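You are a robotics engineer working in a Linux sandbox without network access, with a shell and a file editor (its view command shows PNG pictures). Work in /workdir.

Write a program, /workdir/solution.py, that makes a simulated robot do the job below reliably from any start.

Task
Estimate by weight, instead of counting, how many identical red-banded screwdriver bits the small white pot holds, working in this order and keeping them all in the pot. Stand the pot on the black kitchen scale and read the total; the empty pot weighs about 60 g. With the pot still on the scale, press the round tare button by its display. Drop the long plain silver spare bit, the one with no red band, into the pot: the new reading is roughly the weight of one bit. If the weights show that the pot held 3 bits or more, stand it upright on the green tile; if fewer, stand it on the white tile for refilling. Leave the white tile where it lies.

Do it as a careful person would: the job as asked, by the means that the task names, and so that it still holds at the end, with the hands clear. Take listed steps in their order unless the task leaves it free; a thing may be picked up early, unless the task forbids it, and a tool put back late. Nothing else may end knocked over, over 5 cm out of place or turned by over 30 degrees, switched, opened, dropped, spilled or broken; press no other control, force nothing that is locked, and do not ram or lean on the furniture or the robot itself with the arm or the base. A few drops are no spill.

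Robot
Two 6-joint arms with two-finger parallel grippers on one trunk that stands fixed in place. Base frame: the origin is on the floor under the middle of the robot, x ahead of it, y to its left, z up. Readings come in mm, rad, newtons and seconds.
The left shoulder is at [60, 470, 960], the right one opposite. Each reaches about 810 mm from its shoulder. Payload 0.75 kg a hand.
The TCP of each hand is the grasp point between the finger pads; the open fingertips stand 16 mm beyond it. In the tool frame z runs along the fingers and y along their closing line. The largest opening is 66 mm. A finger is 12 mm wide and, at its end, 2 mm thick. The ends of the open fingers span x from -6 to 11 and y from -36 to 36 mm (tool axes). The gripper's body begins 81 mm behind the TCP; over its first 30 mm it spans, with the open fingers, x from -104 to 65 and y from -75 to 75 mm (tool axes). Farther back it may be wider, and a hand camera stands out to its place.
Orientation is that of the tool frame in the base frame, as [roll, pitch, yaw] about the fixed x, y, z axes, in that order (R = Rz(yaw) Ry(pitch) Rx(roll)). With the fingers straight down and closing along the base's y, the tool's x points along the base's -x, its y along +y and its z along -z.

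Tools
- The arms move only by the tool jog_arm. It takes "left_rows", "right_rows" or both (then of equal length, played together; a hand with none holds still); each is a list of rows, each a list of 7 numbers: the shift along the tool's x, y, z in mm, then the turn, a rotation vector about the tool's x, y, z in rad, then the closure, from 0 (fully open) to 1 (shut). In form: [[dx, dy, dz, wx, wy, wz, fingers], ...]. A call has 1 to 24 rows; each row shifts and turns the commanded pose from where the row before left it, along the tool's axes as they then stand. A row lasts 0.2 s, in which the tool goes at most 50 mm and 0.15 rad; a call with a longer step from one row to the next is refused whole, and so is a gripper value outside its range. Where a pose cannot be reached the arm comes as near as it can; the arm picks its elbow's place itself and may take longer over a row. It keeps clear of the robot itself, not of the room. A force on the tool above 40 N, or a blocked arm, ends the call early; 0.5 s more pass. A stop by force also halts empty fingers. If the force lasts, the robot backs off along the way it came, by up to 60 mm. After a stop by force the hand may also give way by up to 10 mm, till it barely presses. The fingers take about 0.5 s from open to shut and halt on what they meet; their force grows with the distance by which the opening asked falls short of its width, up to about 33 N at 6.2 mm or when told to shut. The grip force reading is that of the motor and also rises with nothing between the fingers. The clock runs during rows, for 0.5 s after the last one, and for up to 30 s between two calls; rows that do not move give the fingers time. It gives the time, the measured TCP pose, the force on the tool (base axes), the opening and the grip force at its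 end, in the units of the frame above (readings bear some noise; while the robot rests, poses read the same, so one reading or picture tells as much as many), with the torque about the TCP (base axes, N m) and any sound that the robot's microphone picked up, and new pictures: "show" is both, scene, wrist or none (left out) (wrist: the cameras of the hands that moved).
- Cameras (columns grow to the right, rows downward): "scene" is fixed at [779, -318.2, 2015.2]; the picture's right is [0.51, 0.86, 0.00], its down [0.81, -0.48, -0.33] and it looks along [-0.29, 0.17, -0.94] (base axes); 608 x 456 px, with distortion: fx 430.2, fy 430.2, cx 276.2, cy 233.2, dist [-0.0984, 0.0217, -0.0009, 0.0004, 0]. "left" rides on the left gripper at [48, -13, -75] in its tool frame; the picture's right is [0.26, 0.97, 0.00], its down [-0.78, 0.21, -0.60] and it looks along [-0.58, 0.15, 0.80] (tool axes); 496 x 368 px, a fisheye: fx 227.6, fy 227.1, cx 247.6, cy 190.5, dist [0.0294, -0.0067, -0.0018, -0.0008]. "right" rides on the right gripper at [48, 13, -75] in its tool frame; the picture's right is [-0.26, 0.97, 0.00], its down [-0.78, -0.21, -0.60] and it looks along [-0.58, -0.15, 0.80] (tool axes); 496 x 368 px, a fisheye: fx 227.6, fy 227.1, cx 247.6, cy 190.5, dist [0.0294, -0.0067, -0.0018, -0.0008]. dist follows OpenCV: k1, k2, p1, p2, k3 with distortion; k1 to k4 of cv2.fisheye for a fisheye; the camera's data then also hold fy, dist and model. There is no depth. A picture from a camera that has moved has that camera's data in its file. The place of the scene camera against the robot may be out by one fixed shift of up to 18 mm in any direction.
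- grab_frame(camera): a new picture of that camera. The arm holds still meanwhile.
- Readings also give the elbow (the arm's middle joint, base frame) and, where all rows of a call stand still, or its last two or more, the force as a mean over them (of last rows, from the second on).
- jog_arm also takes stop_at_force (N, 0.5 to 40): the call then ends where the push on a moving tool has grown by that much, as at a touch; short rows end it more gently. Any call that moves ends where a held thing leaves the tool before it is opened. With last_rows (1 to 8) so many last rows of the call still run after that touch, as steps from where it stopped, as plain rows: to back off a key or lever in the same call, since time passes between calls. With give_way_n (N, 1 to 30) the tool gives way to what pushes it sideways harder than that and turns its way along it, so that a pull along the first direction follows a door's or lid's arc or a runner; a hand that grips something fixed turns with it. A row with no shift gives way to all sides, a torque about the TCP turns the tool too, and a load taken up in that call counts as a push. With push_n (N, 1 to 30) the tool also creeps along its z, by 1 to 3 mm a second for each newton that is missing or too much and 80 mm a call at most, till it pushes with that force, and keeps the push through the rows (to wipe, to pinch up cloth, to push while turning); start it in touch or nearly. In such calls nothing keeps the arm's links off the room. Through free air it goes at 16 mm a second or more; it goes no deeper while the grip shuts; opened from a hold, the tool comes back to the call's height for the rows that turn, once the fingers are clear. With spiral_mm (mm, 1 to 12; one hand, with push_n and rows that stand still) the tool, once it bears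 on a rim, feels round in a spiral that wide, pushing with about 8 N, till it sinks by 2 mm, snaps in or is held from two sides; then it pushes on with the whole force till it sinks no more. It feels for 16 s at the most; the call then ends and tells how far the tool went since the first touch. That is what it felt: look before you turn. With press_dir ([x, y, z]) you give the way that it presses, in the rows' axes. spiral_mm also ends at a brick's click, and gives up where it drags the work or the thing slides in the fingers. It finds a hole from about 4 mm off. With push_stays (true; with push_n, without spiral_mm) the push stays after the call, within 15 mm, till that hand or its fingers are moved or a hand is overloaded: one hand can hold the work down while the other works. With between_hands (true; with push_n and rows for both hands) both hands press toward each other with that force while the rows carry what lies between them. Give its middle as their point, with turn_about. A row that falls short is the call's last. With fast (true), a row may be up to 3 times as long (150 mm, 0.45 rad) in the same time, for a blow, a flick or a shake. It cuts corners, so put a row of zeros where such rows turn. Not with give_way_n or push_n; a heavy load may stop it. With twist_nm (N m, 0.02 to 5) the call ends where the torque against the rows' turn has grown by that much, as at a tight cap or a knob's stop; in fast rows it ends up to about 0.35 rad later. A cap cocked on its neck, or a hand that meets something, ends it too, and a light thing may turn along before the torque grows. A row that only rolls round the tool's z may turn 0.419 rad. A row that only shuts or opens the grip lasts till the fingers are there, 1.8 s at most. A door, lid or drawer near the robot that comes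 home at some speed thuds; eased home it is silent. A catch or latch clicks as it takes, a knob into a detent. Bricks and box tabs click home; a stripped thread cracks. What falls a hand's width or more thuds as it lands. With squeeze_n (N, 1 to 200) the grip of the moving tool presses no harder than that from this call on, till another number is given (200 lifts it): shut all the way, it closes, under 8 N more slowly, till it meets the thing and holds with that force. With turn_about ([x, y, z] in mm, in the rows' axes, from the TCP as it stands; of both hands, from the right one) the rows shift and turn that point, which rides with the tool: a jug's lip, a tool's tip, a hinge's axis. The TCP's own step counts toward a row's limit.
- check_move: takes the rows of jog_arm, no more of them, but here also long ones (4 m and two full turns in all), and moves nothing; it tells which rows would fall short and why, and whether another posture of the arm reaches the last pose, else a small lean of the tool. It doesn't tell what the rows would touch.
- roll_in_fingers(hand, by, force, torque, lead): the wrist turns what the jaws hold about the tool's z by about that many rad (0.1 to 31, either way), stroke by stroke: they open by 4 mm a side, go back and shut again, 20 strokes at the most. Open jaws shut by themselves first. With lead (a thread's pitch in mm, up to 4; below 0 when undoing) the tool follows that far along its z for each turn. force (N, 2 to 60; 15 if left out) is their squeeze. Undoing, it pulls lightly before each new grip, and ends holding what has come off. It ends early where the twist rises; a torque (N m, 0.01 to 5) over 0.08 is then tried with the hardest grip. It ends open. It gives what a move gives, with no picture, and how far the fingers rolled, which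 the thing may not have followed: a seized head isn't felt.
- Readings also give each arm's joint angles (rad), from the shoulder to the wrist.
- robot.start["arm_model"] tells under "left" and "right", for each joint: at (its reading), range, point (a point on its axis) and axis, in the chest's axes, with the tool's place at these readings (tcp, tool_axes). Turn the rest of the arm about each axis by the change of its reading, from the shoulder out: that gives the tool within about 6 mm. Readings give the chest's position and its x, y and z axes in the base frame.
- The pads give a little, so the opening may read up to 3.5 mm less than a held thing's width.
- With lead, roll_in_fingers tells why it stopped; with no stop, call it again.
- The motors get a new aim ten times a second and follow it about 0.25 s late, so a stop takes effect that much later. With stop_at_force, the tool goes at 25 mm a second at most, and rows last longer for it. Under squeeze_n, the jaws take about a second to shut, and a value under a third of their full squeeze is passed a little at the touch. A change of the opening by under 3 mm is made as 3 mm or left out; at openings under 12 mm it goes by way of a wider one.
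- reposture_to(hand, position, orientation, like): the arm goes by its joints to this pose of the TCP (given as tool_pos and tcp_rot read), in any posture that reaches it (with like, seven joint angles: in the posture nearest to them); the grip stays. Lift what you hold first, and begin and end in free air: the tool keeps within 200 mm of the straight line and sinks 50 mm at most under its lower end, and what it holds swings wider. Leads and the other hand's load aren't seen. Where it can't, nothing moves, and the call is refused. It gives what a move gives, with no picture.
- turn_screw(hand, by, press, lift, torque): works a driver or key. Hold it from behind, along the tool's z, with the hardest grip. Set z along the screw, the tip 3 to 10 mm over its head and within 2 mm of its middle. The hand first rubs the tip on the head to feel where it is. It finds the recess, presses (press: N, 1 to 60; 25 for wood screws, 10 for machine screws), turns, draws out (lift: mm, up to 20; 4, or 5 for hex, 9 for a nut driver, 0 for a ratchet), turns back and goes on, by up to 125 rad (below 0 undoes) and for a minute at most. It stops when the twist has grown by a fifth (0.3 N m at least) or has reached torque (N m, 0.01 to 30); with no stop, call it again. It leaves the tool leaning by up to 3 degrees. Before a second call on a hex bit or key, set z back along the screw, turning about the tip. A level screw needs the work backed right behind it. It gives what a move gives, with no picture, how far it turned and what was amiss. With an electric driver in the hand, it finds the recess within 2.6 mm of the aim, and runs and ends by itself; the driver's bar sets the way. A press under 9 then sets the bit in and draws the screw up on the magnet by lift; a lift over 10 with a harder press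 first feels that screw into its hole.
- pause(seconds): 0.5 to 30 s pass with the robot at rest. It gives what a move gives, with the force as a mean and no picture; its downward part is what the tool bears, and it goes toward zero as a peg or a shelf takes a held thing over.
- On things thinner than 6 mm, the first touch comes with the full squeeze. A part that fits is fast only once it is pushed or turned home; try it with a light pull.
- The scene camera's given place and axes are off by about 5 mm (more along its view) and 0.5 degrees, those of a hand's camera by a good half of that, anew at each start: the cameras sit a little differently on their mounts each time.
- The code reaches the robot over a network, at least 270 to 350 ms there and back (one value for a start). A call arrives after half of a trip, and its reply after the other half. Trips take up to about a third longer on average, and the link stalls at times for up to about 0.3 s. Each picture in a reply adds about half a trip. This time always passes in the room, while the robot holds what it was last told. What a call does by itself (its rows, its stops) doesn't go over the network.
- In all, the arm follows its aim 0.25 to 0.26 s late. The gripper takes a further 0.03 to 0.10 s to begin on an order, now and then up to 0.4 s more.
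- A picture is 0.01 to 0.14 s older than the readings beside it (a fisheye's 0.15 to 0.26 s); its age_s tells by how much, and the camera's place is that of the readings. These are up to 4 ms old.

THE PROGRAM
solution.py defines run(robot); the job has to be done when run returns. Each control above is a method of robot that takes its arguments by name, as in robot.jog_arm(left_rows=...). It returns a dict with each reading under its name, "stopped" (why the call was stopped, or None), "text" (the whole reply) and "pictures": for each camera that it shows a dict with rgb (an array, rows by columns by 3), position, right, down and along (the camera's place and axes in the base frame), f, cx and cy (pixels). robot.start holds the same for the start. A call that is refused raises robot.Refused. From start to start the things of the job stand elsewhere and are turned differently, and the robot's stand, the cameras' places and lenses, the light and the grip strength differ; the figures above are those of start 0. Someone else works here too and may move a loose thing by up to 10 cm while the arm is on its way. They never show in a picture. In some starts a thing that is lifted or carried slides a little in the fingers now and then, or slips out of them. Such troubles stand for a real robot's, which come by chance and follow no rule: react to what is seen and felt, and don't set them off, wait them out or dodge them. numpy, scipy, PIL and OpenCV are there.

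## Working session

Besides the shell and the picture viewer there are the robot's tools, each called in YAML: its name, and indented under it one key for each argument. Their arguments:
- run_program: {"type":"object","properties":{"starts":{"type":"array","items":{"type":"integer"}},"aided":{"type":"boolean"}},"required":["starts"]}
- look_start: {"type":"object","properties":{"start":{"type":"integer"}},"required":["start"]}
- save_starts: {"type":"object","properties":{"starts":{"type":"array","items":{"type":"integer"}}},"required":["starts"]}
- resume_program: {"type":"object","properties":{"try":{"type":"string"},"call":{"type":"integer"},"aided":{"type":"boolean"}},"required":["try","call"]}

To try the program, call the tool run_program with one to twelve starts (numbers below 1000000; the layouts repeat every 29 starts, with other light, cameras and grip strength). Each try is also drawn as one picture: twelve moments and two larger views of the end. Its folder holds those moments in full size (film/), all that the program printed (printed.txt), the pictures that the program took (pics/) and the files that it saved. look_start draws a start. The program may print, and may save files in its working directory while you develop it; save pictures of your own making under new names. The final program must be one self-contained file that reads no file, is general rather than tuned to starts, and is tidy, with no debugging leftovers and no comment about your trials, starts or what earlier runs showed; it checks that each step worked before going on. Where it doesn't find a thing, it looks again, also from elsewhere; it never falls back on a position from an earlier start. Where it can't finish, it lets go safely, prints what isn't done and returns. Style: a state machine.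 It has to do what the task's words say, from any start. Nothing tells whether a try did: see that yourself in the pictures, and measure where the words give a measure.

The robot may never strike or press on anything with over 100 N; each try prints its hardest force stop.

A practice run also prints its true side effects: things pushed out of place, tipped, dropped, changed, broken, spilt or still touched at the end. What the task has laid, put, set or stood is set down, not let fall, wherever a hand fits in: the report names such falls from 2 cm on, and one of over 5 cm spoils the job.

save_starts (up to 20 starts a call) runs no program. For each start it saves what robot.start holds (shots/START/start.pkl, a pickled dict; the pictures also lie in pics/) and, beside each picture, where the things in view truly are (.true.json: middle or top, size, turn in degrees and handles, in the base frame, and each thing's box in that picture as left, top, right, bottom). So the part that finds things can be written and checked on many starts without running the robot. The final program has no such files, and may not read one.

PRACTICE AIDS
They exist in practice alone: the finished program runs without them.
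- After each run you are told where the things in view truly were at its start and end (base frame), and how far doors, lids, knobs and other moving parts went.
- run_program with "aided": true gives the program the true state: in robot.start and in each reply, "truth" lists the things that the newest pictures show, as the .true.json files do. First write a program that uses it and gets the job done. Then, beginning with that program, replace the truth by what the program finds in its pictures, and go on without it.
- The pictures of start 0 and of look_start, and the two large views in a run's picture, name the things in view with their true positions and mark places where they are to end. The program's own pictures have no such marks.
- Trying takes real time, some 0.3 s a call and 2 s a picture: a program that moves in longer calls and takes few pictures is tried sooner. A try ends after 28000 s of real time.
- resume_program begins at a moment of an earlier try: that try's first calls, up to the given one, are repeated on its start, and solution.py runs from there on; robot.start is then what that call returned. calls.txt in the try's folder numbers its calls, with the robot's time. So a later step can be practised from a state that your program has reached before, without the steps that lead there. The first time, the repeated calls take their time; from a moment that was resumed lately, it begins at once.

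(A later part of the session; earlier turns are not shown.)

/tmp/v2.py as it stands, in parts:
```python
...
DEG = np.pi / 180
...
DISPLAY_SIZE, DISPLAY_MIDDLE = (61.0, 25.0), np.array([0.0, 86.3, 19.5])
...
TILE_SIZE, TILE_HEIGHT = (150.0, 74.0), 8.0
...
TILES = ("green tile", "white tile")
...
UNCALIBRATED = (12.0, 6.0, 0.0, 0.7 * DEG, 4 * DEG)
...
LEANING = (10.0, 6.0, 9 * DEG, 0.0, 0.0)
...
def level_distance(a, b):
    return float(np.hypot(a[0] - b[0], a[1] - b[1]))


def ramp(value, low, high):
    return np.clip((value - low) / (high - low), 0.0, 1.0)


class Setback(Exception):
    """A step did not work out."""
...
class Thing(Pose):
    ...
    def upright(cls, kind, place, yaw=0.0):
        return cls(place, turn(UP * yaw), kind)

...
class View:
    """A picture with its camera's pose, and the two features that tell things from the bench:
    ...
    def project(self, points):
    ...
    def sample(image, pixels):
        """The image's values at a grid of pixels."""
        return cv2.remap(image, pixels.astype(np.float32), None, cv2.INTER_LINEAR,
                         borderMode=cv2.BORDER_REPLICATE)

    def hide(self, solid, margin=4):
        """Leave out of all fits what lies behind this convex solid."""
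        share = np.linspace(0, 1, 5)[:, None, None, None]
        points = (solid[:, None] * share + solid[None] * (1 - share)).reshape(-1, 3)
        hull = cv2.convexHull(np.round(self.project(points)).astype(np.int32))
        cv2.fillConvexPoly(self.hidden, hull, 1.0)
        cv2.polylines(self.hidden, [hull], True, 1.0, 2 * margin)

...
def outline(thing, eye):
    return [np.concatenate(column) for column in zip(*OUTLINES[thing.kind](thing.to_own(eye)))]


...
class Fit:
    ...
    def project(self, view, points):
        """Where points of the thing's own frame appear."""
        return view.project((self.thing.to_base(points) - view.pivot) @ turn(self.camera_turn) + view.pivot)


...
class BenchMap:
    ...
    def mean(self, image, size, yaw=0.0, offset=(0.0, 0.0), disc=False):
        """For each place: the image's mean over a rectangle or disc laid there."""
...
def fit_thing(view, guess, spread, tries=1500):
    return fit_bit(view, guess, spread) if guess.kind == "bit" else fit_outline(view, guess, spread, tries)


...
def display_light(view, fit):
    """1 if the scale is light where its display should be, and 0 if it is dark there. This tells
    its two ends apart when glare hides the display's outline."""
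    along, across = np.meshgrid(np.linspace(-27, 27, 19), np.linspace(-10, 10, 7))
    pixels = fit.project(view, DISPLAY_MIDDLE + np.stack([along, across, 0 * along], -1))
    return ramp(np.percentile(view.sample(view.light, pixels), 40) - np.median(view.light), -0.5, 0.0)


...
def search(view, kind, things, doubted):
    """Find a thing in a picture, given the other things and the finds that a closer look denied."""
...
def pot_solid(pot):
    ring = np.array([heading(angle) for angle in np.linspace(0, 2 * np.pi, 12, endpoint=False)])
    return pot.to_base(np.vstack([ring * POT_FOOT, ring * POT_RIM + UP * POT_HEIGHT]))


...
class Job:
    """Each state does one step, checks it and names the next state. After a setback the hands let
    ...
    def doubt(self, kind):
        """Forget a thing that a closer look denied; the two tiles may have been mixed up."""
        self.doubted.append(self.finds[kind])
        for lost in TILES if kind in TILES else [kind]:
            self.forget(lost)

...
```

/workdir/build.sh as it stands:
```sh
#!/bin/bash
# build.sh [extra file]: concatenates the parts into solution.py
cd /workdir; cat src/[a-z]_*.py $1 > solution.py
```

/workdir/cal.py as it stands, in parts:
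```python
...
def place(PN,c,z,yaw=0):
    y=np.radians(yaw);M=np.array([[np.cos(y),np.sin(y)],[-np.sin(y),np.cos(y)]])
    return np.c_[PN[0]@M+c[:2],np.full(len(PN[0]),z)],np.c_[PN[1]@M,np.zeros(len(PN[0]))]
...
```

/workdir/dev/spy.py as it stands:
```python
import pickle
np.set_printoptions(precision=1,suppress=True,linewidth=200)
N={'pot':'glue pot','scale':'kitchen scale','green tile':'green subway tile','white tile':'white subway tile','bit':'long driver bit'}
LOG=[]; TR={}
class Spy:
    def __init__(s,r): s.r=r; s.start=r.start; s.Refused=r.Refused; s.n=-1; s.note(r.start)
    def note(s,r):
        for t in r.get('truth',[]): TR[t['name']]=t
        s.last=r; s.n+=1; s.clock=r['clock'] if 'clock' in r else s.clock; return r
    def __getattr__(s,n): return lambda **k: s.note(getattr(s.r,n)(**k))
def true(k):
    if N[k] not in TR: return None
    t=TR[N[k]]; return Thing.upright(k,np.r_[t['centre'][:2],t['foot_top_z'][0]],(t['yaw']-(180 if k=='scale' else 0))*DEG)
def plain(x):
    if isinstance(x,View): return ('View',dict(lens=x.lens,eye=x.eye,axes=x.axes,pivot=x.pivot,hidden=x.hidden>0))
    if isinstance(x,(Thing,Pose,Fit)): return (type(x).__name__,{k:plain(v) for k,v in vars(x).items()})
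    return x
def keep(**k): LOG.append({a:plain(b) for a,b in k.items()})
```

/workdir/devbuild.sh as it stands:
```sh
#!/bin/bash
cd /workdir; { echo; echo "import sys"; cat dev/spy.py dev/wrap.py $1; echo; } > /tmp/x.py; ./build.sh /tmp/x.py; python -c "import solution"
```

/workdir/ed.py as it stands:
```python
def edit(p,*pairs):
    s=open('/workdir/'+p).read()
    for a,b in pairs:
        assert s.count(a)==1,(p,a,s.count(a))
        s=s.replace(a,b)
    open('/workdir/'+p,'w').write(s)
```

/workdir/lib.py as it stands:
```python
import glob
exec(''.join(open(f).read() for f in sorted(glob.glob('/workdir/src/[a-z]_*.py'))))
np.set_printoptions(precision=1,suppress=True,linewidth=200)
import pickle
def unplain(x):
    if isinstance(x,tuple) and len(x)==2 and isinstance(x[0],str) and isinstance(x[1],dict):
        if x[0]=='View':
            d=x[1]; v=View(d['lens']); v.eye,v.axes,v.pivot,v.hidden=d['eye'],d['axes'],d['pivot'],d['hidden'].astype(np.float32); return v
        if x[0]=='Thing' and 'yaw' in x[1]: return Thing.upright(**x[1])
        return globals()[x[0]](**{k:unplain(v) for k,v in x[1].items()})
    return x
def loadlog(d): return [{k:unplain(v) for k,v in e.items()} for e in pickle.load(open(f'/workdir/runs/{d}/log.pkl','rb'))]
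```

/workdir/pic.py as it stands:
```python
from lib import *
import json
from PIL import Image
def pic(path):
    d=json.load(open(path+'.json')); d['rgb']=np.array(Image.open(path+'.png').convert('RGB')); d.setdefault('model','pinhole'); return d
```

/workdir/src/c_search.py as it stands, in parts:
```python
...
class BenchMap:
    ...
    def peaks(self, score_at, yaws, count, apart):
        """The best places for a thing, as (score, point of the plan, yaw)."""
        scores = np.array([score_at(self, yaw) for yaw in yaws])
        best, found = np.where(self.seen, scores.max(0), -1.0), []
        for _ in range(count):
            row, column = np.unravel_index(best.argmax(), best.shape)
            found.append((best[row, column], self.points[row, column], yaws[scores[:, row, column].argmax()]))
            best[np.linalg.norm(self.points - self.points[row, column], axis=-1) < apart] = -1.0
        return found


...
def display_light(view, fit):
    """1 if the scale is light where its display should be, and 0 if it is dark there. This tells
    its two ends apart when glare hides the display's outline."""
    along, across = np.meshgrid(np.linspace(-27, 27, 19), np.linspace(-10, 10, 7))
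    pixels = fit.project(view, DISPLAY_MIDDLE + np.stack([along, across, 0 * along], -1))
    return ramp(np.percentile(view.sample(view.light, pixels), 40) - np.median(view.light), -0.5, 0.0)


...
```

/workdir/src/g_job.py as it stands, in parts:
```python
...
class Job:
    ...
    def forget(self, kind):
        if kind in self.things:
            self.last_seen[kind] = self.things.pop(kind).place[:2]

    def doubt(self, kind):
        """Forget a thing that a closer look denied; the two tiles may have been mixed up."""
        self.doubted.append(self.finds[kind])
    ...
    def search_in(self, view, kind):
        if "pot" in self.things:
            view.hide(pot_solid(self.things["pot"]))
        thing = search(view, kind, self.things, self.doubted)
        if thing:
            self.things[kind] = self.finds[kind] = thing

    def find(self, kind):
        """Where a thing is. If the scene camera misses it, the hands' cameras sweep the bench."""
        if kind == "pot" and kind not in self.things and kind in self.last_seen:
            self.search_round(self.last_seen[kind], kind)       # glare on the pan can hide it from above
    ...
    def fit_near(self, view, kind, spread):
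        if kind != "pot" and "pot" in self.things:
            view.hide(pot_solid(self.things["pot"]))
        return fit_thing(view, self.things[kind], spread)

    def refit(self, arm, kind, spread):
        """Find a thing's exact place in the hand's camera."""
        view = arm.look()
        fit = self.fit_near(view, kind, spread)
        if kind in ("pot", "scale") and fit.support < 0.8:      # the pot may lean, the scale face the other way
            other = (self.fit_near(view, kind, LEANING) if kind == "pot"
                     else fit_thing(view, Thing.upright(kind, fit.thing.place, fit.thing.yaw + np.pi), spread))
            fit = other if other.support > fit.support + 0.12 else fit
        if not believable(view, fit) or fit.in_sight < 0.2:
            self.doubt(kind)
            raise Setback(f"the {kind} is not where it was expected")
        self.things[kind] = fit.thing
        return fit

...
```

View /tmp/c.png

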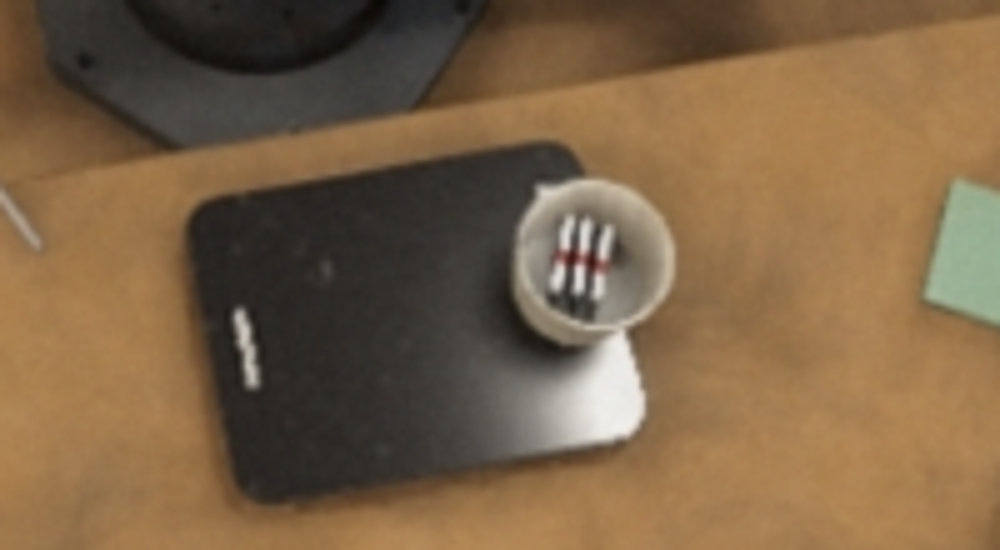

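```bash
cd /workdir && cat > t23.py <<'E'
from pic import *
P='runs/046_start39623/pics/'
pot=Thing.upright('pot',np.array([620,-90,878.]))
v=View(pic(P+'080_scene')); v.hide(pot_solid(pot)); print('scene, pot masked on the pan:',search(v,'scale',{},[]))
for n in ('052_left','060_right'):
    v=View(pic(P+n))
    for h in (0,np.pi):
        f=fit_thing(v,Thing.upright('scale',np.array([620,-80,860.]),h),UNCALIBRATED); print(n,f.thing.place,'%.0f sup %.2f sight %.2f light %.2f'%(f.thing.yaw/DEG,f.support,f.in_sight,display_light(v,f)))
E
python t23.py
cat > t24.py <<'E'
from lib import *
import glob,sys
def dl(view,fit):
    along, across = np.meshgrid(np.linspace(-27, 27, 19), np.linspace(-10, 10, 7))
    pixels = fit.project(view, DISPLAY_MIDDLE + np.stack([along, across, 0 * along], -1))
    light=np.where(view.sample(view.hidden,pixels)<0.1,view.sample(view.light,pixels),9.0)
    return np.percentile(light,40)-np.median(view.light), (view.sample(view.hidden,pixels)<0.1).mean()
R=[]
for d in sorted(glob.glob('runs/0[2-4]*/log.pkl')):
    d=d.split('/')[1]
    try: L=loadlog(d)
    except Exception as e: continue
    for i,e in enumerate(L):
        if e['kind']!='scale' or 'fit' not in e or e['true'] is None: continue
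        f=e['fit']
        if abs(np.sin((f.thing.yaw-e['true'].yaw)/2))>.2: continue
        g=Fit(Thing.upright('scale',f.thing.place,f.thing.yaw+np.pi),f.camera_turn,0,0)
        R.append((d,i,e['tag'],f.support,*dl(e['view'],f),*dl(e['view'],g)))
pickle.dump(R,open('/tmp/dl.pkl','wb'))
for tag in sorted({r[2] for r in R}):
    A=np.array([r[3:] for r in R if r[2]==tag]); np.set_printoptions(precision=2)
    s=A[:,4]>.8
    print(tag,len(A),'right way: pct',np.percentile(A[:,1],[0,1,5,50]),' wrong way in sight',s.sum(),np.percentile(A[s,3],[5,50,75,90,100]) if s.any() else '')
for r in sorted(R,key=lambda r:r[4])[:8]: print(r)
E
python t24.py
```

```text
scene, pot masked on the pan: None
052_left [618.  -72.6 862.6] -0 sup 0.56 sight 1.00 light 1.00
052_left [618.8 -73.9 859.5] 180 sup 0.41 sight 1.00 light 0.00
060_right [616.  -77.4 860.6] -0 sup 0.41 sight 0.68 light 1.00
060_right [638.3 -83.6 857.4] -180 sup 0.44 sight 0.71 light 1.00
carry_pot 78 right way: pct [0.61 0.65 0.77 1.12]  wrong way in sight 34 [-0.13 -0.03  0.03  0.1   0.13]
press_button 43 right way: pct [0.47 0.47 0.49 0.65]  wrong way in sight 1 [-0.33 -0.33 -0.33 -0.33 -0.33]
read_scale 363 right way: pct [0.27 0.28 0.31 0.52]  wrong way in sight 0 
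refresh 85 right way: pct [0.36 0.37 0.39 0.5 ]  wrong way in sight 75 [-0.56 -0.45 -0.4  -0.31 -0.24]
take_over 118 right way: pct [0.13 0.14 0.24 0.62]  wrong way in sight 74 [-0.52 -0.4  -0.35 -0.33 -0.1 ]
('029_start19', 12, 'take_over', np.float64(1.0), np.float32(0.1325612), np.float64(1.0), np.float32(4.097061), np.float64(0.0))
('028_start19', 18, 'take_over', np.float64(1.0), np.float32(0.14026499), np.float64(1.0), np.float32(4.0887833), np.float64(0.0))
('030_start19', 11, 'take_over', np.float64(1.0), np.float32(0.14618587), np.float64(1.0), np.float32(4.0595303), np.float64(0.0))
('025_start19', 12, 'take_over', np.float64(1.0), np.float32(0.14903307), np.float64(1.0), np.float32(4.0957413), np.float64(0.0))
('044_start525', 11, 'take_over', np.float64(1.0), np.float32(0.1965785), np.float64(1.0), np.float32(4.2920113), np.float64(0.0))
('022_start16', 11, 'take_over', np.float64(0.9884977593737094), np.float32(0.21425915), np.float64(1.0), np.float32(4.0921974), np.float64(0.2631578947368421))
('030_start28', 11, 'take_over', np.float64(0.9710894306101229), np.float32(0.23878908), np.float64(1.0), np.float32(4.259788), np.float64(0.3383458646616541))
('029_start28', 11, 'take_over', np.float64(0.9622342939037312), np.float32(0.24522924), np.float64(1.0), np.float32(4.2239943), np.float64(0.2781954887218045))
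```

```bash
cd /workdir && cp -r src /tmp/src_v2 && python - <<'E'
from ed import edit
edit('src/c_search.py',
('''        best, found = np.where(self.seen, scores.max(0), -1.0), []
''','''        best, found = scores.max(0), []
'''),
('''    """1 if the scale is light where its display should be, and 0 if it is dark there. This tells
    its two ends apart when glare hides the display's outline."""
    along, across = np.meshgrid(np.linspace(-27, 27, 19), np.linspace(-10, 10, 7))
    pixels = fit.project(view, DISPLAY_MIDDLE + np.stack([along, across, 0 * along], -1))
    return ramp(np.percentile(view.sample(view.light, pixels), 40) - np.median(view.light), -0.5, 0.0)
''','''    """0 if the scale is seen to be dark where its display should be, and else up to 1. This tells
    its two ends apart even when glare hides the display's outline."""
    along, across = np.meshgrid(np.linspace(-27, 27, 19), np.linspace(-10, 10, 7))
    pixels = fit.project(view, DISPLAY_MIDDLE + np.stack([along, across, 0 * along], -1))
    light = ramp(view.sample(view.light, pixels) - np.median(view.light), -0.5, 0.0)
    return np.percentile(np.maximum(light, view.sample(view.hidden, pixels)), 40)
'''))
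edit('src/g_job.py',
('''            view.hide(pot_solid(self.things["pot"]))
        return fit_thing(view, self.things[kind], spread)
''','''            view.hide(pot_solid(self.things["pot"]))
        guess = self.things[kind]
        fit = fit_thing(view, guess, spread)
        if kind == "scale" and fit.support > 0.45 and display_light(view, fit) < 0.8:
            self.things[kind] = Thing.upright(kind, guess.place, guess.yaw + np.pi)
            raise Setback("the scale faces the other way")
        return fit
'''),
('''        if kind in ("pot", "scale") and fit.support < 0.8:      # the pot may lean, the scale face the other way
            other = (self.fit_near(view, kind, LEANING) if kind == "pot"
                     else fit_thing(view, Thing.upright(kind, fit.thing.place, fit.thing.yaw + np.pi), spread))
            fit = other if other.support > fit.support + 0.12 else fit
''','''        if kind == "pot" and fit.support < 0.8:
            leaning = self.fit_near(view, kind, LEANING)
            fit = leaning if leaning.support > fit.support + 0.12 else fit
'''),
('''            self.last_seen[kind] = self.things.pop(kind).place[:2]
''','''            self.last_seen[kind] = self.things.pop(kind).place[:2]
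        if kind == "scale":             # the pot may have moved with it, or hide it
            self.forget("pot")
'''))
E
cat t_scene.py; python t23.py; python - <<'E'
from PIL import Image
print(Image.open('/workdir/runs/046_start38607/film/'+sorted(__import__('os').listdir('/workdir/runs/046_start38607/film'))[-1]).size)
E
nproc
```

```text
from lib import *
import sys,time
from geo import load
N={'pot':'glue pot','scale':'kitchen scale','green tile':'green subway tile','white tile':'white subway tile','bit':'long driver bit'}
for s in range(int(sys.argv[1]),int(sys.argv[2])):
    S,T=load(s); v=View(S['pictures']['scene']); t0=time.time(); T={**load(s%29)[1],**T}
    if 'kitchen scale' not in T: T['kitchen scale']=dict(centre=np.array(T['kitchen scale pan']['top'])+[0,18,0])
    th={}; o=[]; off=0
    for k in LOOKS:
        t=search(v,k,th,[])
        if t is None: o.append(k+' NONE'); continue
        th[k]=t
        if k=='pot': v.hide(pot_solid(t))
        d=(t.place-T[N[k]]['centre'])[:2]
        if k=='scale': off=d; o.append('scale %s z%.0f yaw %.1f'%(d,t.place[2]-860,(t.yaw/DEG+180)%360-180))
        else: o.append('%s %.0f%s'%(k[:3],np.linalg.norm(d-off),' BAD' if np.linalg.norm(d-off)>20 else ''))
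    print(s,' | '.join(o),'%.1fs'%(time.time()-t0))
scene, pot masked on the pan: Thing(place=array([624.2, -73.9, 859.9]), axes=array([[ 1., -0.,  0.],
       [ 0.,  1.,  0.],
       [ 0.,  0.,  1.]]), kind='scale')
052_left [618.  -72.6 862.6] -0 sup 0.56 sight 1.00 light 1.00
052_left [618.8 -73.9 859.5] 180 sup 0.41 sight 1.00 light 0.00
060_right [616.  -77.4 860.6] -0 sup 0.41 sight 0.68 light 1.00
060_right [638.3 -83.6 857.4] -180 sup 0.44 sight 0.71 light 1.00
(640, 400)
2
```

```bash
cd /workdir && ls shots | wc -l; ls shots | sort -n | tr '\n' ' ' | cut -c1-300; (OMP_NUM_THREADS=1 python t_scene.py 0 40 > /tmp/s1.txt; OMP_NUM_THREADS=1 python t_scene.py 500 530 >> /tmp/s1.txt) & (OMP_NUM_THREADS=1 python t_scene.py 530 600 > /tmp/s2.txt) ; wait; cat /tmp/s1.txt /tmp/s2.txt | wc -l; grep -h "BAD\|NONE\|yaw -\?1[0-9][0-9]" /tmp/s1.txt /tmp/s2.txt
```

```text
140
0 1 2 3 4 5 6 7 8 9 10 11 12 13 14 15 16 17 18 19 20 21 22 23 24 25 26 27 28 29 30 31 32 33 34 35 36 37 38 39 500 501 502 503 504 505 506 507 508 509 510 511 512 513 514 515 516 517 518 519 520 521 522 523 524 525 526 527 528 529 530 531 532 533 534 535 536 537 538 539 540 541 542 543 544 545 546 54
Still running in the background as job /tmp/bash_jobs.1000/b7ccd36f3ee7 (pid 11362).
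```

```bash
tail -n +2 /tmp/bash_jobs.1000/b7ccd36f3ee7/stdout | cut -c1-400 | tail -8
```

```text
0 1 2 3 4 5 6 7 8 9 10 11 12 13 14 15 16 17 18 19 20 21 22 23 24 25 26 27 28 29 30 31 32 33 34 35 36 37 38 39 500 501 502 503 504 505 506 507 508 509 510 511 512 513 514 515 516 517 518 519 520 521 522 523 524 525 526 527 528 529 530 531 532 533 534 535 536 537 538 539 540 541 542 543 544 545 546 54
140
30 scale [-13.4   2.6] z0 yaw 0.2 | gre 611 BAD | whi 610 BAD | pot 2 | bit 2 8.6s
535 scale [3.9 5.9] z-1 yaw -0.2 | gre 4 | whi 3 | pot 1 | bit 40 BAD 9.9s
```

```bash
cd /workdir && cat > dev/hook_flip.py <<'E'
def HOOK(robot):
    osi=Job.search_in; done=set()
    def si(s,v,k):
        osi(s,v,k)
        if k=='scale' and k in s.things and 'flip' not in done:
            done.add('flip'); t=s.things[k]; s.things[k]=s.finds[k]=Thing.upright(k,t.place,t.yaw+np.pi); print('FORCED flip')
    Job.search_in=si
    ot=Job.tare
    def tare(s):
        if 'lost' not in done:
            done.add('lost'); s.forget('scale'); raise Setback('FORCED lost scale')
        return ot(s)
    Job.tare=tare
    ost=Job.stand_on_tile
    def st(s):
        r=ost(s)
        if 'tile' not in done:
            done.add('tile'); s.doubt('green tile'); raise Setback('FORCED lost tile')
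        return r
    Job.stand_on_tile=st
E
./devbuild.sh dev/hook_flip.py
```

```text
(no output)
```

run_program:
  starts: [39623,19303,19,28,3]
  aided: true

```text
start 39623: the program ran to its end; ended at 387 s after 181 calls; force stops 0; side effects: none; picture: runs/047_start39623/film.png
truly, at the start (base frame, mm): glue pot middle [681.0, -244.0, 885.0], turned 2.0 degrees; kitchen scale pan top [620.0, -98.0, 878.0], turned 180.0 degrees; kitchen scale tare button middle [565.0, 6.0, 879.0], slid to -0.0 (shut 0.0, open 2.0); long driver bit middle [522.0, -278.0, 863.0], turned 26.0 degrees; green subway tile middle [665.0, 279.0, 864.0], turned 59.0 degrees; white subway tile middle [621.0, -547.0, 864.0], turned 156.0 degrees; kitchen scale middle [620.0, -80.0, 869.0], turned 180.0 degrees
truly, at the end (base frame, mm): glue pot middle [566.0, -48.0, 903.0], turned 20.0 degrees; kitchen scale pan top [620.0, -98.0, 878.0], turned 180.0 degrees; kitchen scale tare button middle [565.0, 6.0, 879.0], slid to -0.0 (shut 0.0, open 2.0); long driver bit middle [574.0, -61.0, 885.0], turned 30.0 degrees; green subway tile middle [665.0, 279.0, 864.0], turned 59.0 degrees; white subway tile middle [621.0, -547.0, 864.0], turned 156.0 degrees; patched panel middle [620.0, 530.0, 869.0], turned -90.0 degrees
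truly, parts that move: kitchen scale tare button slides from 0 (shut) to 2 (open) mm: -0 at the start, -0 to 2 on the way, -0 at the end; trim bench middle drawer slides from 0 (shut) to 360 (open) mm: 0 at the start, 0 to 0 on the way, 0 at the end; trim bench right drawer slides from 0 (shut) to 360 (open) mm: 0 at the start, 0 to 0 on the way, 0 at the end; trim bench left drawer slides from 0 (shut) to 360 (open) mm: 0 at the start, 0 to 0 on the way, 0 at the end
[4] FORCED flip
[19] Setback while trying to stand the pot on the scale: the scale faces the other way.
[88] The pot with its bits weighs 126 g.
[88] Setback while trying to tare the scale: FORCED lost scale.
[140] Setback while trying to drop the spare bit into the pot: the bit is not where it was expected.
[220] One bit weighs 11 g, so the pot held about 6 bits.
[272] Setback while trying to stand the pot on its tile: the green tile is not where it was expected.
[282] Setback while trying to stand the pot on its tile: the green tile is not where it was expected.
[294] Setback while trying to stand the pot on its tile: the green tile is not where it was expected.
[306] Setback while trying to stand the pot on its tile: the green tile is not where it was expected.
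[317] Setback while trying to stand the pot on its tile: the green tile is not where it was expected.
[327] Setback while trying to stand the pot on its tile: the green tile is not where it was expected.
[381] Setback while trying to stand the pot on its tile: the green tile is nowhere to be seen.
[387] Not done: stand the pot on its tile.

start 19303: the program ran to its end; ended at 415 s after 220 calls; force stops 0; side effects: none; picture: runs/047_start19303/film.png
truly, at the start (base frame, mm): glue pot middle [695.0, -235.0, 885.0], turned 65.0 degrees; kitchen scale pan top [620.0, -67.0, 878.0], turned 180.0 degrees; kitchen scale tare button middle [565.0, 37.0, 879.0], slid to -0.0 (shut 0.0, open 2.0); long driver bit middle [507.0, -321.0, 863.0], turned -78.0 degrees; green subway tile middle [629.0, 195.0, 864.0], turned 120.0 degrees; white subway tile middle [657.0, -491.0, 864.0], turned 95.0 degrees; kitchen scale middle [620.0, -49.0, 869.0], turned 180.0 degrees
truly, at the end (base frame, mm): glue pot middle [632.0, 194.0, 893.0], turned 88.0 degrees; kitchen scale pan top [620.0, -67.0, 878.0], turned 180.0 degrees; kitchen scale tare button middle [565.0, 37.0, 879.0], slid to -0.0 (shut 0.0, open 2.0); long driver bit middle [630.0, 198.0, 881.0], turned -126.0 degrees; green subway tile middle [629.0, 195.0, 864.0], turned 120.0 degrees; white subway tile middle [657.0, -491.0, 864.0], turned 95.0 degrees; patched panel middle [620.0, 430.0, 869.0], turned -90.0 degrees
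truly, parts that move: kitchen scale tare button slides from 0 (shut) to 2 (open) mm: -0 at the start, -0 to 2 on the way, -0 at the end; trim bench middle drawer slides from 0 (shut) to 360 (open) mm: 0 at the start, 0 to 0 on the way, 0 at the end; trim bench right drawer slides from 0 (shut) to 360 (open) mm: 0 at the start, 0 to 0 on the way, 0 at the end; trim bench left drawer slides from 0 (shut) to 360 (open) mm: 0 at the start, 0 to 0 on the way, 0 at the end
[4] FORCED flip
[19] Setback while trying to stand the pot on the scale: the scale faces the other way.
[92] The pot with its bits weighs 126 g.
[92] Setback while trying to tare the scale: FORCED lost scale.
[151] Setback while trying to drop the spare bit into the pot: the bit is not where it was expected.
[227] One bit weighs 11 g, so the pot held about 6 bits.
[311] The pot stands on the green tile.
[311] Setback while trying to stand the pot on its tile: FORCED lost tile.
[364] Setback while trying to stand the pot on its tile: the green tile is not where it was expected.
[408] The pot stands on the green tile.
[414] Done.

start 19: the program ran to its end; ended at 375 s after 181 calls; force stops 0; side effects: none; picture: runs/047_start19/film.png
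truly, at the start (base frame, mm): glue pot middle [580.0, -207.0, 885.0], turned 149.0 degrees; kitchen scale pan top [620.0, -48.0, 878.0], turned 180.0 degrees; kitchen scale tare button middle [565.0, 56.0, 879.0], slid to -0.0 (shut 0.0, open 2.0); long driver bit middle [556.0, -362.0, 863.0], turned 151.0 degrees; green subway tile middle [665.0, 163.0, 864.0], turned -16.0 degrees; white subway tile middle [607.0, -559.0, 864.0], turned 148.0 degrees; driver bit middle [578.0, -219.0, 873.0], turned 149.0 degrees; driver bit middle [584.0, -209.0, 873.0], turned 149.0 degrees; driver bit middle [590.0, -200.0, 873.0], turned 149.0 degrees; kitchen scale middle [620.0, -30.0, 869.0], turned 180.0 degrees
truly, at the end (base frame, mm): glue pot middle [667.0, 163.0, 893.0], turned 173.0 degrees; kitchen scale pan top [620.0, -48.0, 878.0], turned 180.0 degrees; kitchen scale tare button middle [565.0, 56.0, 879.0], slid to -0.0 (shut 0.0, open 2.0); long driver bit middle [667.0, 159.0, 887.0], turned -112.0 degrees; green subway tile middle [665.0, 163.0, 864.0], turned -16.0 degrees; white subway tile middle [607.0, -559.0, 864.0], turned 148.0 degrees; patched panel middle [620.0, 480.0, 869.0], turned -90.0 degrees
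truly, parts that move: kitchen scale tare button slides from 0 (shut) to 2 (open) mm: -0 at the start, -0 to 2 on the way, -0 at the end; trim bench middle drawer slides from 0 (shut) to 360 (open) mm: 0 at the start, 0 to 0 on the way, 0 at the end; trim bench right drawer slides from 0 (shut) to 360 (open) mm: 0 at the start, 0 to 0 on the way, 0 at the end; trim bench left drawer slides from 0 (shut) to 360 (open) mm: 0 at the start, 0 to 0 on the way, 0 at the end
[5] FORCED flip
[21] Setback while trying to stand the pot on the scale: the scale faces the other way.
[89] The pot with its bits weighs 126 g.
[89] Setback while trying to tare the scale: FORCED lost scale.
[148] Setback while trying to drop the spare bit into the pot: the bit is not where it was expected.
[226] One bit weighs 11 g, so the pot held about 6 bits.
[264] The pot stands on the green tile.
[264] Setback while trying to stand the pot on its tile: FORCED lost tile.
[321] Setback while trying to stand the pot on its tile: the green tile is not where it was expected.
[367] The pot stands on the green tile.
[374] Done.

start 28: the program ran to its end; ended at 390 s after 199 calls; force stops 0; side effects: none; picture: runs/047_start28/film.png
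truly, at the start (base frame, mm): glue pot middle [694.0, -270.0, 885.0], turned -29.0 degrees; kitchen scale pan top [620.0, -74.0, 878.0], turned -180.0 degrees; kitchen scale tare button middle [565.0, 30.0, 879.0], slid to -0.0 (shut 0.0, open 2.0); long driver bit middle [574.0, -315.0, 863.0], turned -86.0 degrees; green subway tile middle [621.0, 153.0, 864.0], turned 21.0 degrees; white subway tile middle [613.0, -421.0, 864.0], turned 9.0 degrees; kitchen scale middle [620.0, -56.0, 869.0], turned -180.0 degrees; driver bit middle [685.0, -277.0, 873.0], turned -29.0 degrees; driver bit middle [690.0, -268.0, 873.0], turned -29.0 degrees; driver bit middle [695.0, -258.0, 873.0], turned -29.0 degrees
truly, at the end (base frame, mm): glue pot middle [623.0, 153.0, 893.0], turned 24.0 degrees; kitchen scale pan top [620.0, -74.0, 878.0], turned 180.0 degrees; kitchen scale tare button middle [565.0, 30.0, 879.0], slid to -0.0 (shut 0.0, open 2.0); long driver bit middle [613.0, 167.0, 877.0], turned -144.0 degrees; green subway tile middle [621.0, 153.0, 864.0], turned 21.0 degrees; white subway tile middle [613.0, -421.0, 864.0], turned 9.0 degrees; patched panel middle [620.0, 430.0, 869.0], turned -90.0 degrees
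truly, parts that move: kitchen scale tare button slides from 0 (shut) to 2 (open) mm: -0 at the start, -0 to 2 on the way, -0 at the end; trim bench middle drawer slides from 0 (shut) to 360 (open) mm: 0 at the start, 0 to 0 on the way, 0 at the end; trim bench right drawer slides from 0 (shut) to 360 (open) mm: 0 at the start, 0 to 0 on the way, 0 at the end; trim bench left drawer slides from 0 (shut) to 360 (open) mm: 0 at the start, 0 to 0 on the way, 0 at the end
[5] FORCED flip
[20] Setback while trying to stand the pot on the scale: the scale faces the other way.
[82] The pot with its bits weighs 126 g.
[82] Setback while trying to tare the scale: FORCED lost scale.
[200] One bit weighs 11 g, so the pot held about 6 bits.
[227] STOP right stopped in row 8 (right hand): the held thing left the tool; the commanded pose is now the measured one el 0.91 w 0.0 [-0.5, 0.0, -7.3]
[227] Setback while trying to stand the pot on its tile: the right arm was stopped in row 8 (right hand): the held thing left the tool; the commanded pose is now the measured one.
[287] The pot stands on the green tile.
[287] Setback while trying to stand the pot on its tile: FORCED lost tile.
[339] Setback while trying to stand the pot on its tile: the green tile is not where it was expected.
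[383] The pot stands on the green tile.
[390] Done.

start 3: the program ran to its end; ended at 329 s after 175 calls; force stops 0; side effects: none; picture: runs/047_start3/film.png
truly, at the start (base frame, mm): glue pot middle [702.0, -208.0, 885.0], turned -45.0 degrees; kitchen scale pan top [620.0, -41.0, 878.0], turned -180.0 degrees; kitchen scale tare button middle [565.0, 63.0, 879.0], slid to -0.0 (shut 0.0, open 2.0); long driver bit middle [643.0, -292.0, 863.0], turned 156.0 degrees; green subway tile middle [613.0, 195.0, 864.0], turned -138.0 degrees; white subway tile middle [574.0, -504.0, 864.0], turned 30.0 degrees; kitchen scale middle [620.0, -23.0, 869.0], turned -180.0 degrees
truly, at the end (base frame, mm): glue pot middle [615.0, 194.0, 893.0], turned -16.0 degrees; kitchen scale pan top [620.0, -41.0, 878.0], turned 180.0 degrees; kitchen scale tare button middle [565.0, 63.0, 879.0], slid to -0.0 (shut 0.0, open 2.0); long driver bit middle [603.0, 201.0, 887.0], turned -124.0 degrees; green subway tile middle [613.0, 195.0, 864.0], turned -138.0 degrees; white subway tile middle [574.0, -504.0, 864.0], turned 30.0 degrees; patched panel middle [620.0, 480.0, 869.0], turned -90.0 degrees
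truly, parts that move: kitchen scale tare button slides from 0 (shut) to 2 (open) mm: -0 at the start, -0 to 2 on the way, -0 at the end; trim bench middle drawer slides from 0 (shut) to 360 (open) mm: 0 at the start, 0 to 0 on the way, 0 at the end; trim bench right drawer slides from 0 (shut) to 360 (open) mm: 0 at the start, 0 to 0 on the way, 0 at the end; trim bench left drawer slides from 0 (shut) to 360 (open) mm: 0 at the start, 0 to 0 on the way, 0 at the end
[5] FORCED flip
[20] Setback while trying to stand the pot on the scale: the scale faces the other way.
[83] The pot with its bits weighs 126 g.
[83] Setback while trying to tare the scale: FORCED lost scale.
[187] One bit weighs 11 g, so the pot held about 6 bits.
[225] The pot stands on the green tile.
[225] Setback while trying to stand the pot on its tile: FORCED lost tile.
[278] Setback while trying to stand the pot on its tile: the green tile is not where it was expected.
[322] The pot stands on the green tile.
[329] Done.
```

```bash
cd /workdir && grep -v "^      #" runs/047_start39623/detail.txt | sed -n '/One bit/,$p' | cut -c1-170 | head -50; echo; grep -v "^      #" runs/047_start3/detail.txt | sed -n '/lost tile/,$p' | cut -c1-170
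```

```text
[220] One bit weighs 11 g, so the pot held about 6 bits.
  FIT 30 grip_pot pot sup 0.98 1.00 step [-1.   0.2 -0.8] cam [-0.6  0.8 -0. ] true [-0.8 -1.7 -1. ] tilt 0
  FIT 31 grip_pot pot sup 0.98 0.89 step [1.  0.1 0.3] cam [-0.5  0.8 -0. ] true [ 0.2 -1.6 -0.7] tilt 0
  FIT 32 grip_pot pot sup 0.71 0.80 step [0.8 0.3 0.5] cam [-0.1  0.6 -0. ] true [ 1.1 -1.3 -0.2] tilt 0
  FIT 33 bring_pot pot sup 0.82 0.54 step [-2.5  2.2  0.8] cam [1.2 4.9 0.2] true [-0.3 -1.1  1.7] tilt 5
  FIT 34 bring_pot pot sup 0.86 0.54 step [-0.3  0.2 -0.2] cam [-0.2  0.1  0. ] true [ 0.1 -1.6  2.5] tilt 2
  FIT 35 carry_pot scale sup 1.00 0.24 step [ 2.4  0.7 -0.5] cam [-0.3 -0.6 -0.2] true [ 0.7 -2.6 -0.5] tilt 0
  FIT 36 carry_pot pot sup 0.89 1.00 step [-2.2 -1.  -1.4] cam [-0.8  0.6 -0. ] true [-2.1 -1.8 -0.1] tilt 0
  FIT 37 refresh scale sup 1.00 0.47 step [ 0.8  2.3 -3. ] cam [-0.3 -0.2 -0.3] true [ 1.6 -0.3 -3.5] tilt 0
  FIT 38 carry_pot green tile sup 1.00 1.00 step [ 0.7 -1.9  1. ] cam [1.  1.  0.2] true [-2.4  2.7  1.1] tilt 0
[272] Setback while trying to stand the pot on its tile: the green tile is not where it was expected.
  SEARCH 39 scene green tile [ 622.5 -546.4  860.8] [665. 279. 860.]
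  SEARCH 39 scene white tile [661.9 283.5 860.3] [ 621. -547.  860.]
  FIT 39 carry_pot green tile sup 1.00 0.88 step [-2.8 -0.6 -0.4] cam [-0.2 -0.2  0. ] true [ -45.3 -826.     0.3] tilt 0
[282] Setback while trying to stand the pot on its tile: the green tile is not where it was expected.
  SEARCH 40 scene green tile [661.9 283.5 860.3] [665. 279. 860.]
  SEARCH 40 scene white tile [ 622.5 -546.4  860.7] [ 621. -547.  860.]
  FIT 40 carry_pot green tile sup 1.00 1.00 step [ 0.6 -2.1  0.6] cam [1.  1.2 0.2] true [-2.5  2.4  0.8] tilt 0
[294] Setback while trying to stand the pot on its tile: the green tile is not where it was expected.
  SEARCH 41 scene green tile [661.9 283.5 860.3] [665. 279. 860.]
  SEARCH 41 scene white tile [ 622.4 -546.3  860.7] [ 621. -547.  860.]
  FIT 41 carry_pot green tile sup 0.99 1.00 step [-0.  -1.5  0.7] cam [1.1 1.3 0.2] true [-3.1  3.   1. ] tilt 0
[306] Setback while trying to stand the pot on its tile: the green tile is not where it was expected.
  SEARCH 42 scene green tile [ 622.4 -546.3  860.8] [665. 279. 860.]
  SEARCH 42 scene white tile [661.9 283.5 860.3] [ 621. -547.  860.]
  FIT 42 carry_pot green tile sup 1.00 0.88 step [-2.7 -0.7 -0.4] cam [-0.3 -0.1  0. ] true [ -45.2 -826.     0.3] tilt 0
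[317] Setback while trying to stand the pot on its tile: the green tile is not where it was expected.
  SEARCH 43 scene green tile [ 622.5 -546.3  860.8] [665. 279. 860.]
  SEARCH 43 scene white tile [661.9 283.5 860.3] [ 621. -547.  860.]
  FIT 43 carry_pot green tile sup 1.00 0.87 step [-2.4 -0.7 -0.3] cam [-0.3 -0.1 -0. ] true [ -44.9 -826.1    0.5] tilt 0
[327] Setback while trying to stand the pot on its tile: the green tile is not where it was expected.
  SEARCH 44 scene green tile None [665. 279. 860.]
  SEARCH 44 scene white tile [ 622.6 -546.4  860.7] [ 621. -547.  860.]
  SEARCH 44 hand green tile None [665. 279. 860.]
  SEARCH 44 hand green tile None [665. 279. 860.]
  SEARCH 44 hand green tile None [665. 279. 860.]
  SEARCH 44 hand green tile None [665. 279. 860.]
  SEARCH 44 hand green tile None [665. 279. 860.]
  SEARCH 44 hand green tile None [665. 279. 860.]
  SEARCH 44 hand green tile None [665. 279. 860.]
  SEARCH 44 hand green tile None [665. 279. 860.]
[381] Setback while trying to stand the pot on its tile: the green tile is nowhere to be seen.
[387] Not done: stand the pot on its tile.

[225] Setback while trying to stand the pot on its tile: FORCED lost tile.
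  SEARCH 35 scene green tile [ 575.3 -510.5  860.2] [613. 195. 860.]
  SEARCH 35 scene white tile [615.8 200.5 860.5] [ 574. -504.  860.]
  FIT 35 grip_pot pot sup 0.66 1.00 step [-0.7  0.4  0.5] cam [ 0.2  0.5 -0. ] true [-1.4  4.6 -1.6] tilt 0
  FIT 36 grip_pot pot sup 0.66 1.00 step [ 0.5 -0.   1.1] cam [0. 0. 0.] true [-0.3  4.2 -1.1] tilt 0
  FIT 37 grip_pot pot sup 0.60 0.90 step [ 1.3  0.  -0.6] cam [0.3 0.4 0. ] true [-0.1  4.6 -2.2] tilt 0
  FIT 38 grip_pot pot sup 0.63 0.90 step [ 2.4 -0.6 -0.5] cam [0. 0. 0.] true [ 1.   4.  -2.1] tilt 0
  FIT 39 grip_pot pot sup 0.57 0.80 step [ 2.4 -0.8 -0.2] cam [0.2 0.2 0.1] true [ 2.3  3.8 -2.5] tilt 0
  FIT 40 bring_pot pot sup 0.60 0.63 step [-1.8 -1.2 -0. ] cam [ 0.9  0.9 -0.6] true [ 2.4  4.6 -2.3] tilt 0
  FIT 41 bring_pot pot sup 0.79 0.65 step [-0.4  0.2 -0.2] cam [ 0.3  0.2 -0.4] true [ 3.5  5.  -1. ] tilt 1
  FIT 42 carry_pot scale sup 0.97 0.61 step [ 2.9 -1.  -2.5] cam [-0.3 -0.3  0. ] true [ 3.9  3.9 -3.6] tilt 0
  FIT 43 carry_pot pot sup 0.94 1.00 step [-4.5  3.5 -0.6] cam [ 0.8  0.8 -0.1] true [ 0.8  6.3 -2.6] tilt 0
  FIT 44 refresh scale sup 0.94 0.89 step [ 0.  -0.3 -1.6] cam [-0.1 -0.1  0. ] true [ 3.9  3.6 -5.2] tilt 0
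  FIT 45 carry_pot green tile sup 1.00 0.91 step [-2.9  9.6 -0.9] cam [ 0.2  0.3 -0.1] true [ -40.6 -695.9   -0.7] tilt 0
[278] Setback while trying to stand the pot on its tile: the green tile is not where it was expected.
  SEARCH 46 scene green tile [616.3 199.9 860.8] [613. 195. 860.]
  SEARCH 46 scene white tile [ 575.2 -510.5  860.2] [ 574. -504.  860.]
  FIT 46 carry_pot green tile sup 1.00 1.00 step [-0.7 -0.4 -3.9] cam [ 0.3 -0.2  0. ] true [ 2.5  4.4 -3.1] tilt 0
  FIT 47 grip_pot pot sup 0.98 1.00 step [-0.2  0.1  0.4] cam [ 0.8  0.8 -0. ] true [ 0.6  6.4 -2.2] tilt 0
  FIT 48 grip_pot pot sup 0.81 0.89 step [ 1.6 -1.2 -0.2] cam [0.4 0.6 0.1] true [ 2.2  5.2 -2.5] tilt 0
  FIT 49 grip_pot pot sup 0.74 0.79 step [ 0.8 -0.4  0.3] cam [0.3 0.4 0. ] true [ 3.   4.8 -2.2] tilt 0
  FIT 50 bring_pot pot sup 0.80 0.58 step [-3.8 -1.1  0.3] cam [ 1.5  2.4 -1.3] true [ 2.9  5.4 -2.1] tilt 1
  FIT 51 bring_pot pot sup 0.62 0.59 step [ 0.5 -0.1 -0.1] cam [ 0.3 -0.6  0.4] true [ 2.6  5.  -1. ] tilt 2
  FIT 52 carry_pot green tile sup 0.99 0.49 step [-0.1 -0.1 -0.5] cam [ 0.2  0.  -0. ] true [ 2.4  4.3 -3.6] tilt 0
  FIT 53 carry_pot pot sup 0.66 1.00 step [-3.3  0.7  1. ] cam [ 0.2  0.4 -0. ] true [-0.6  4.7 -1.6] tilt 0
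  FIT 54 carry_pot pot sup 0.65 1.00 step [-2.5  0.3  1.5] cam [0. 0. 0.] true [ 0.2  4.3 -1.1] tilt 0
  FIT 55 refresh green tile sup 0.99 0.64 step [-0.1 -0.9 -0. ] cam [-0.  -0.1  0. ] true [ 2.3  3.4 -3.6] tilt 0
[322] The pot stands on the green tile.
[329] Done.
```

```bash
cd /workdir && cat > t25.py <<'E'
from lib import *
import glob,sys
from PIL import Image
L=loadlog('047_start39623'); Image.fromarray(np.hstack([L[i]['view'].rgb for i in (38,39)]).astype(np.uint8)).save('/tmp/c.png')
def cols(view,fit):
    along, across = np.meshgrid(np.linspace(-65, 65, 20), np.linspace(-28, 28, 10))
    pixels = fit.project(view, np.stack([along, across, 0 * along + TILE_HEIGHT], -1))
    return view.sample(view.rgb, pixels)[view.sample(view.hidden, pixels) < 0.1]
R=[]
for d in sorted(glob.glob('runs/0[1-4]*/log.pkl')):
    d=d.split('/')[1]
    try: L=loadlog(d)
    except Exception as e: continue
    for i,e in enumerate(L):
        if e['kind'] not in TILES or 'fit' not in e or e['true'] is None or e['fit'].support<.7: continue
        f=e['fit']; c=cols(e['view'],f)
        if len(c)<20: continue
        right=level_distance(f.thing.place,e['true'].place)<120
        green=(e['kind']=='green tile')==right
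        R.append((d,i,e['tag'],green,np.percentile(np.log(c+20)@[-.5,1,-.5],85),np.median(c,0),c))
pickle.dump(R,open('/tmp/gr.pkl','wb'))
for g in (True,False):
    print('green' if g else 'white')
    for r in sorted([r for r in R if r[3]==g],key=lambda r:r[4]*(1 if g else -1))[:14]: print('  ',*r[:3],'%.3f'%r[4],r[5])
E
python t25.py
```

```text
green
   047_start39623 41 carry_pot 0.001 [254.8 254.9 254.8]
   047_start39623 38 carry_pot 0.001 [254.8 254.8 254.8]
   047_start39623 40 carry_pot 0.002 [254.6 254.7 254.7]
   044_start505 33 carry_pot 0.098 [201.  213.9 186.3]
   022_start16 32 carry_pot 0.098 [203.8 217.2 189.9]
   013_start8 31 carry_pot 0.101 [179.9 205.  189.2]
   017_start15 35 carry_pot 0.108 [235.4 247.2 209. ]
   022_start13 34 carry_pot 0.120 [195.4 218.4 189.3]
   033_start16255 31 carry_pot 0.122 [197.8 204.4 162.6]
   044_start518 38 carry_pot 0.123 [186.2 209.1 183.6]
   025_start30 34 carry_pot 0.125 [202.7 215.3 177.1]
   044_start535 32 carry_pot 0.126 [188.9 195.3 154.8]
   044_start30 35 carry_pot 0.127 [203.8 217.  178. ]
   033_start13207 32 carry_pot 0.127 [178.5 202.9 179.1]
white
   026_start25 34 carry_pot 0.052 [190.3 196.9 178.6]
   026_start25 37 refresh 0.051 [212.2 216.8 207. ]
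   026_start38 29 carry_pot 0.047 [178.6 164.1 140.5]
   044_start503 18 refresh 0.041 [254.9 255.  236.9]
   026_start38 32 refresh 0.038 [225.5 213.4 190.1]
   012_start10 18 refresh 0.035 [254.9 247.  222.8]
   026_start25 28 carry_pot 0.034 [216.2 221.4 212.1]
   026_start38 23 carry_pot 0.031 [235.9 226.2 205. ]
   026_start41 32 carry_pot 0.027 [191.1 178.4 160.6]
   026_start41 35 refresh 0.026 [248.8 236.3 219.8]
   026_start18 32 carry_pot 0.023 [254.5 253.3 242.4]
   022_start12 20 refresh 0.022 [254.7 254.7 244.2]
   011_start2 17 refresh 0.022 [228.3 215.9 197.9]
   029_start20 26 refresh 0.021 [220.4 215.6 203.6]
```

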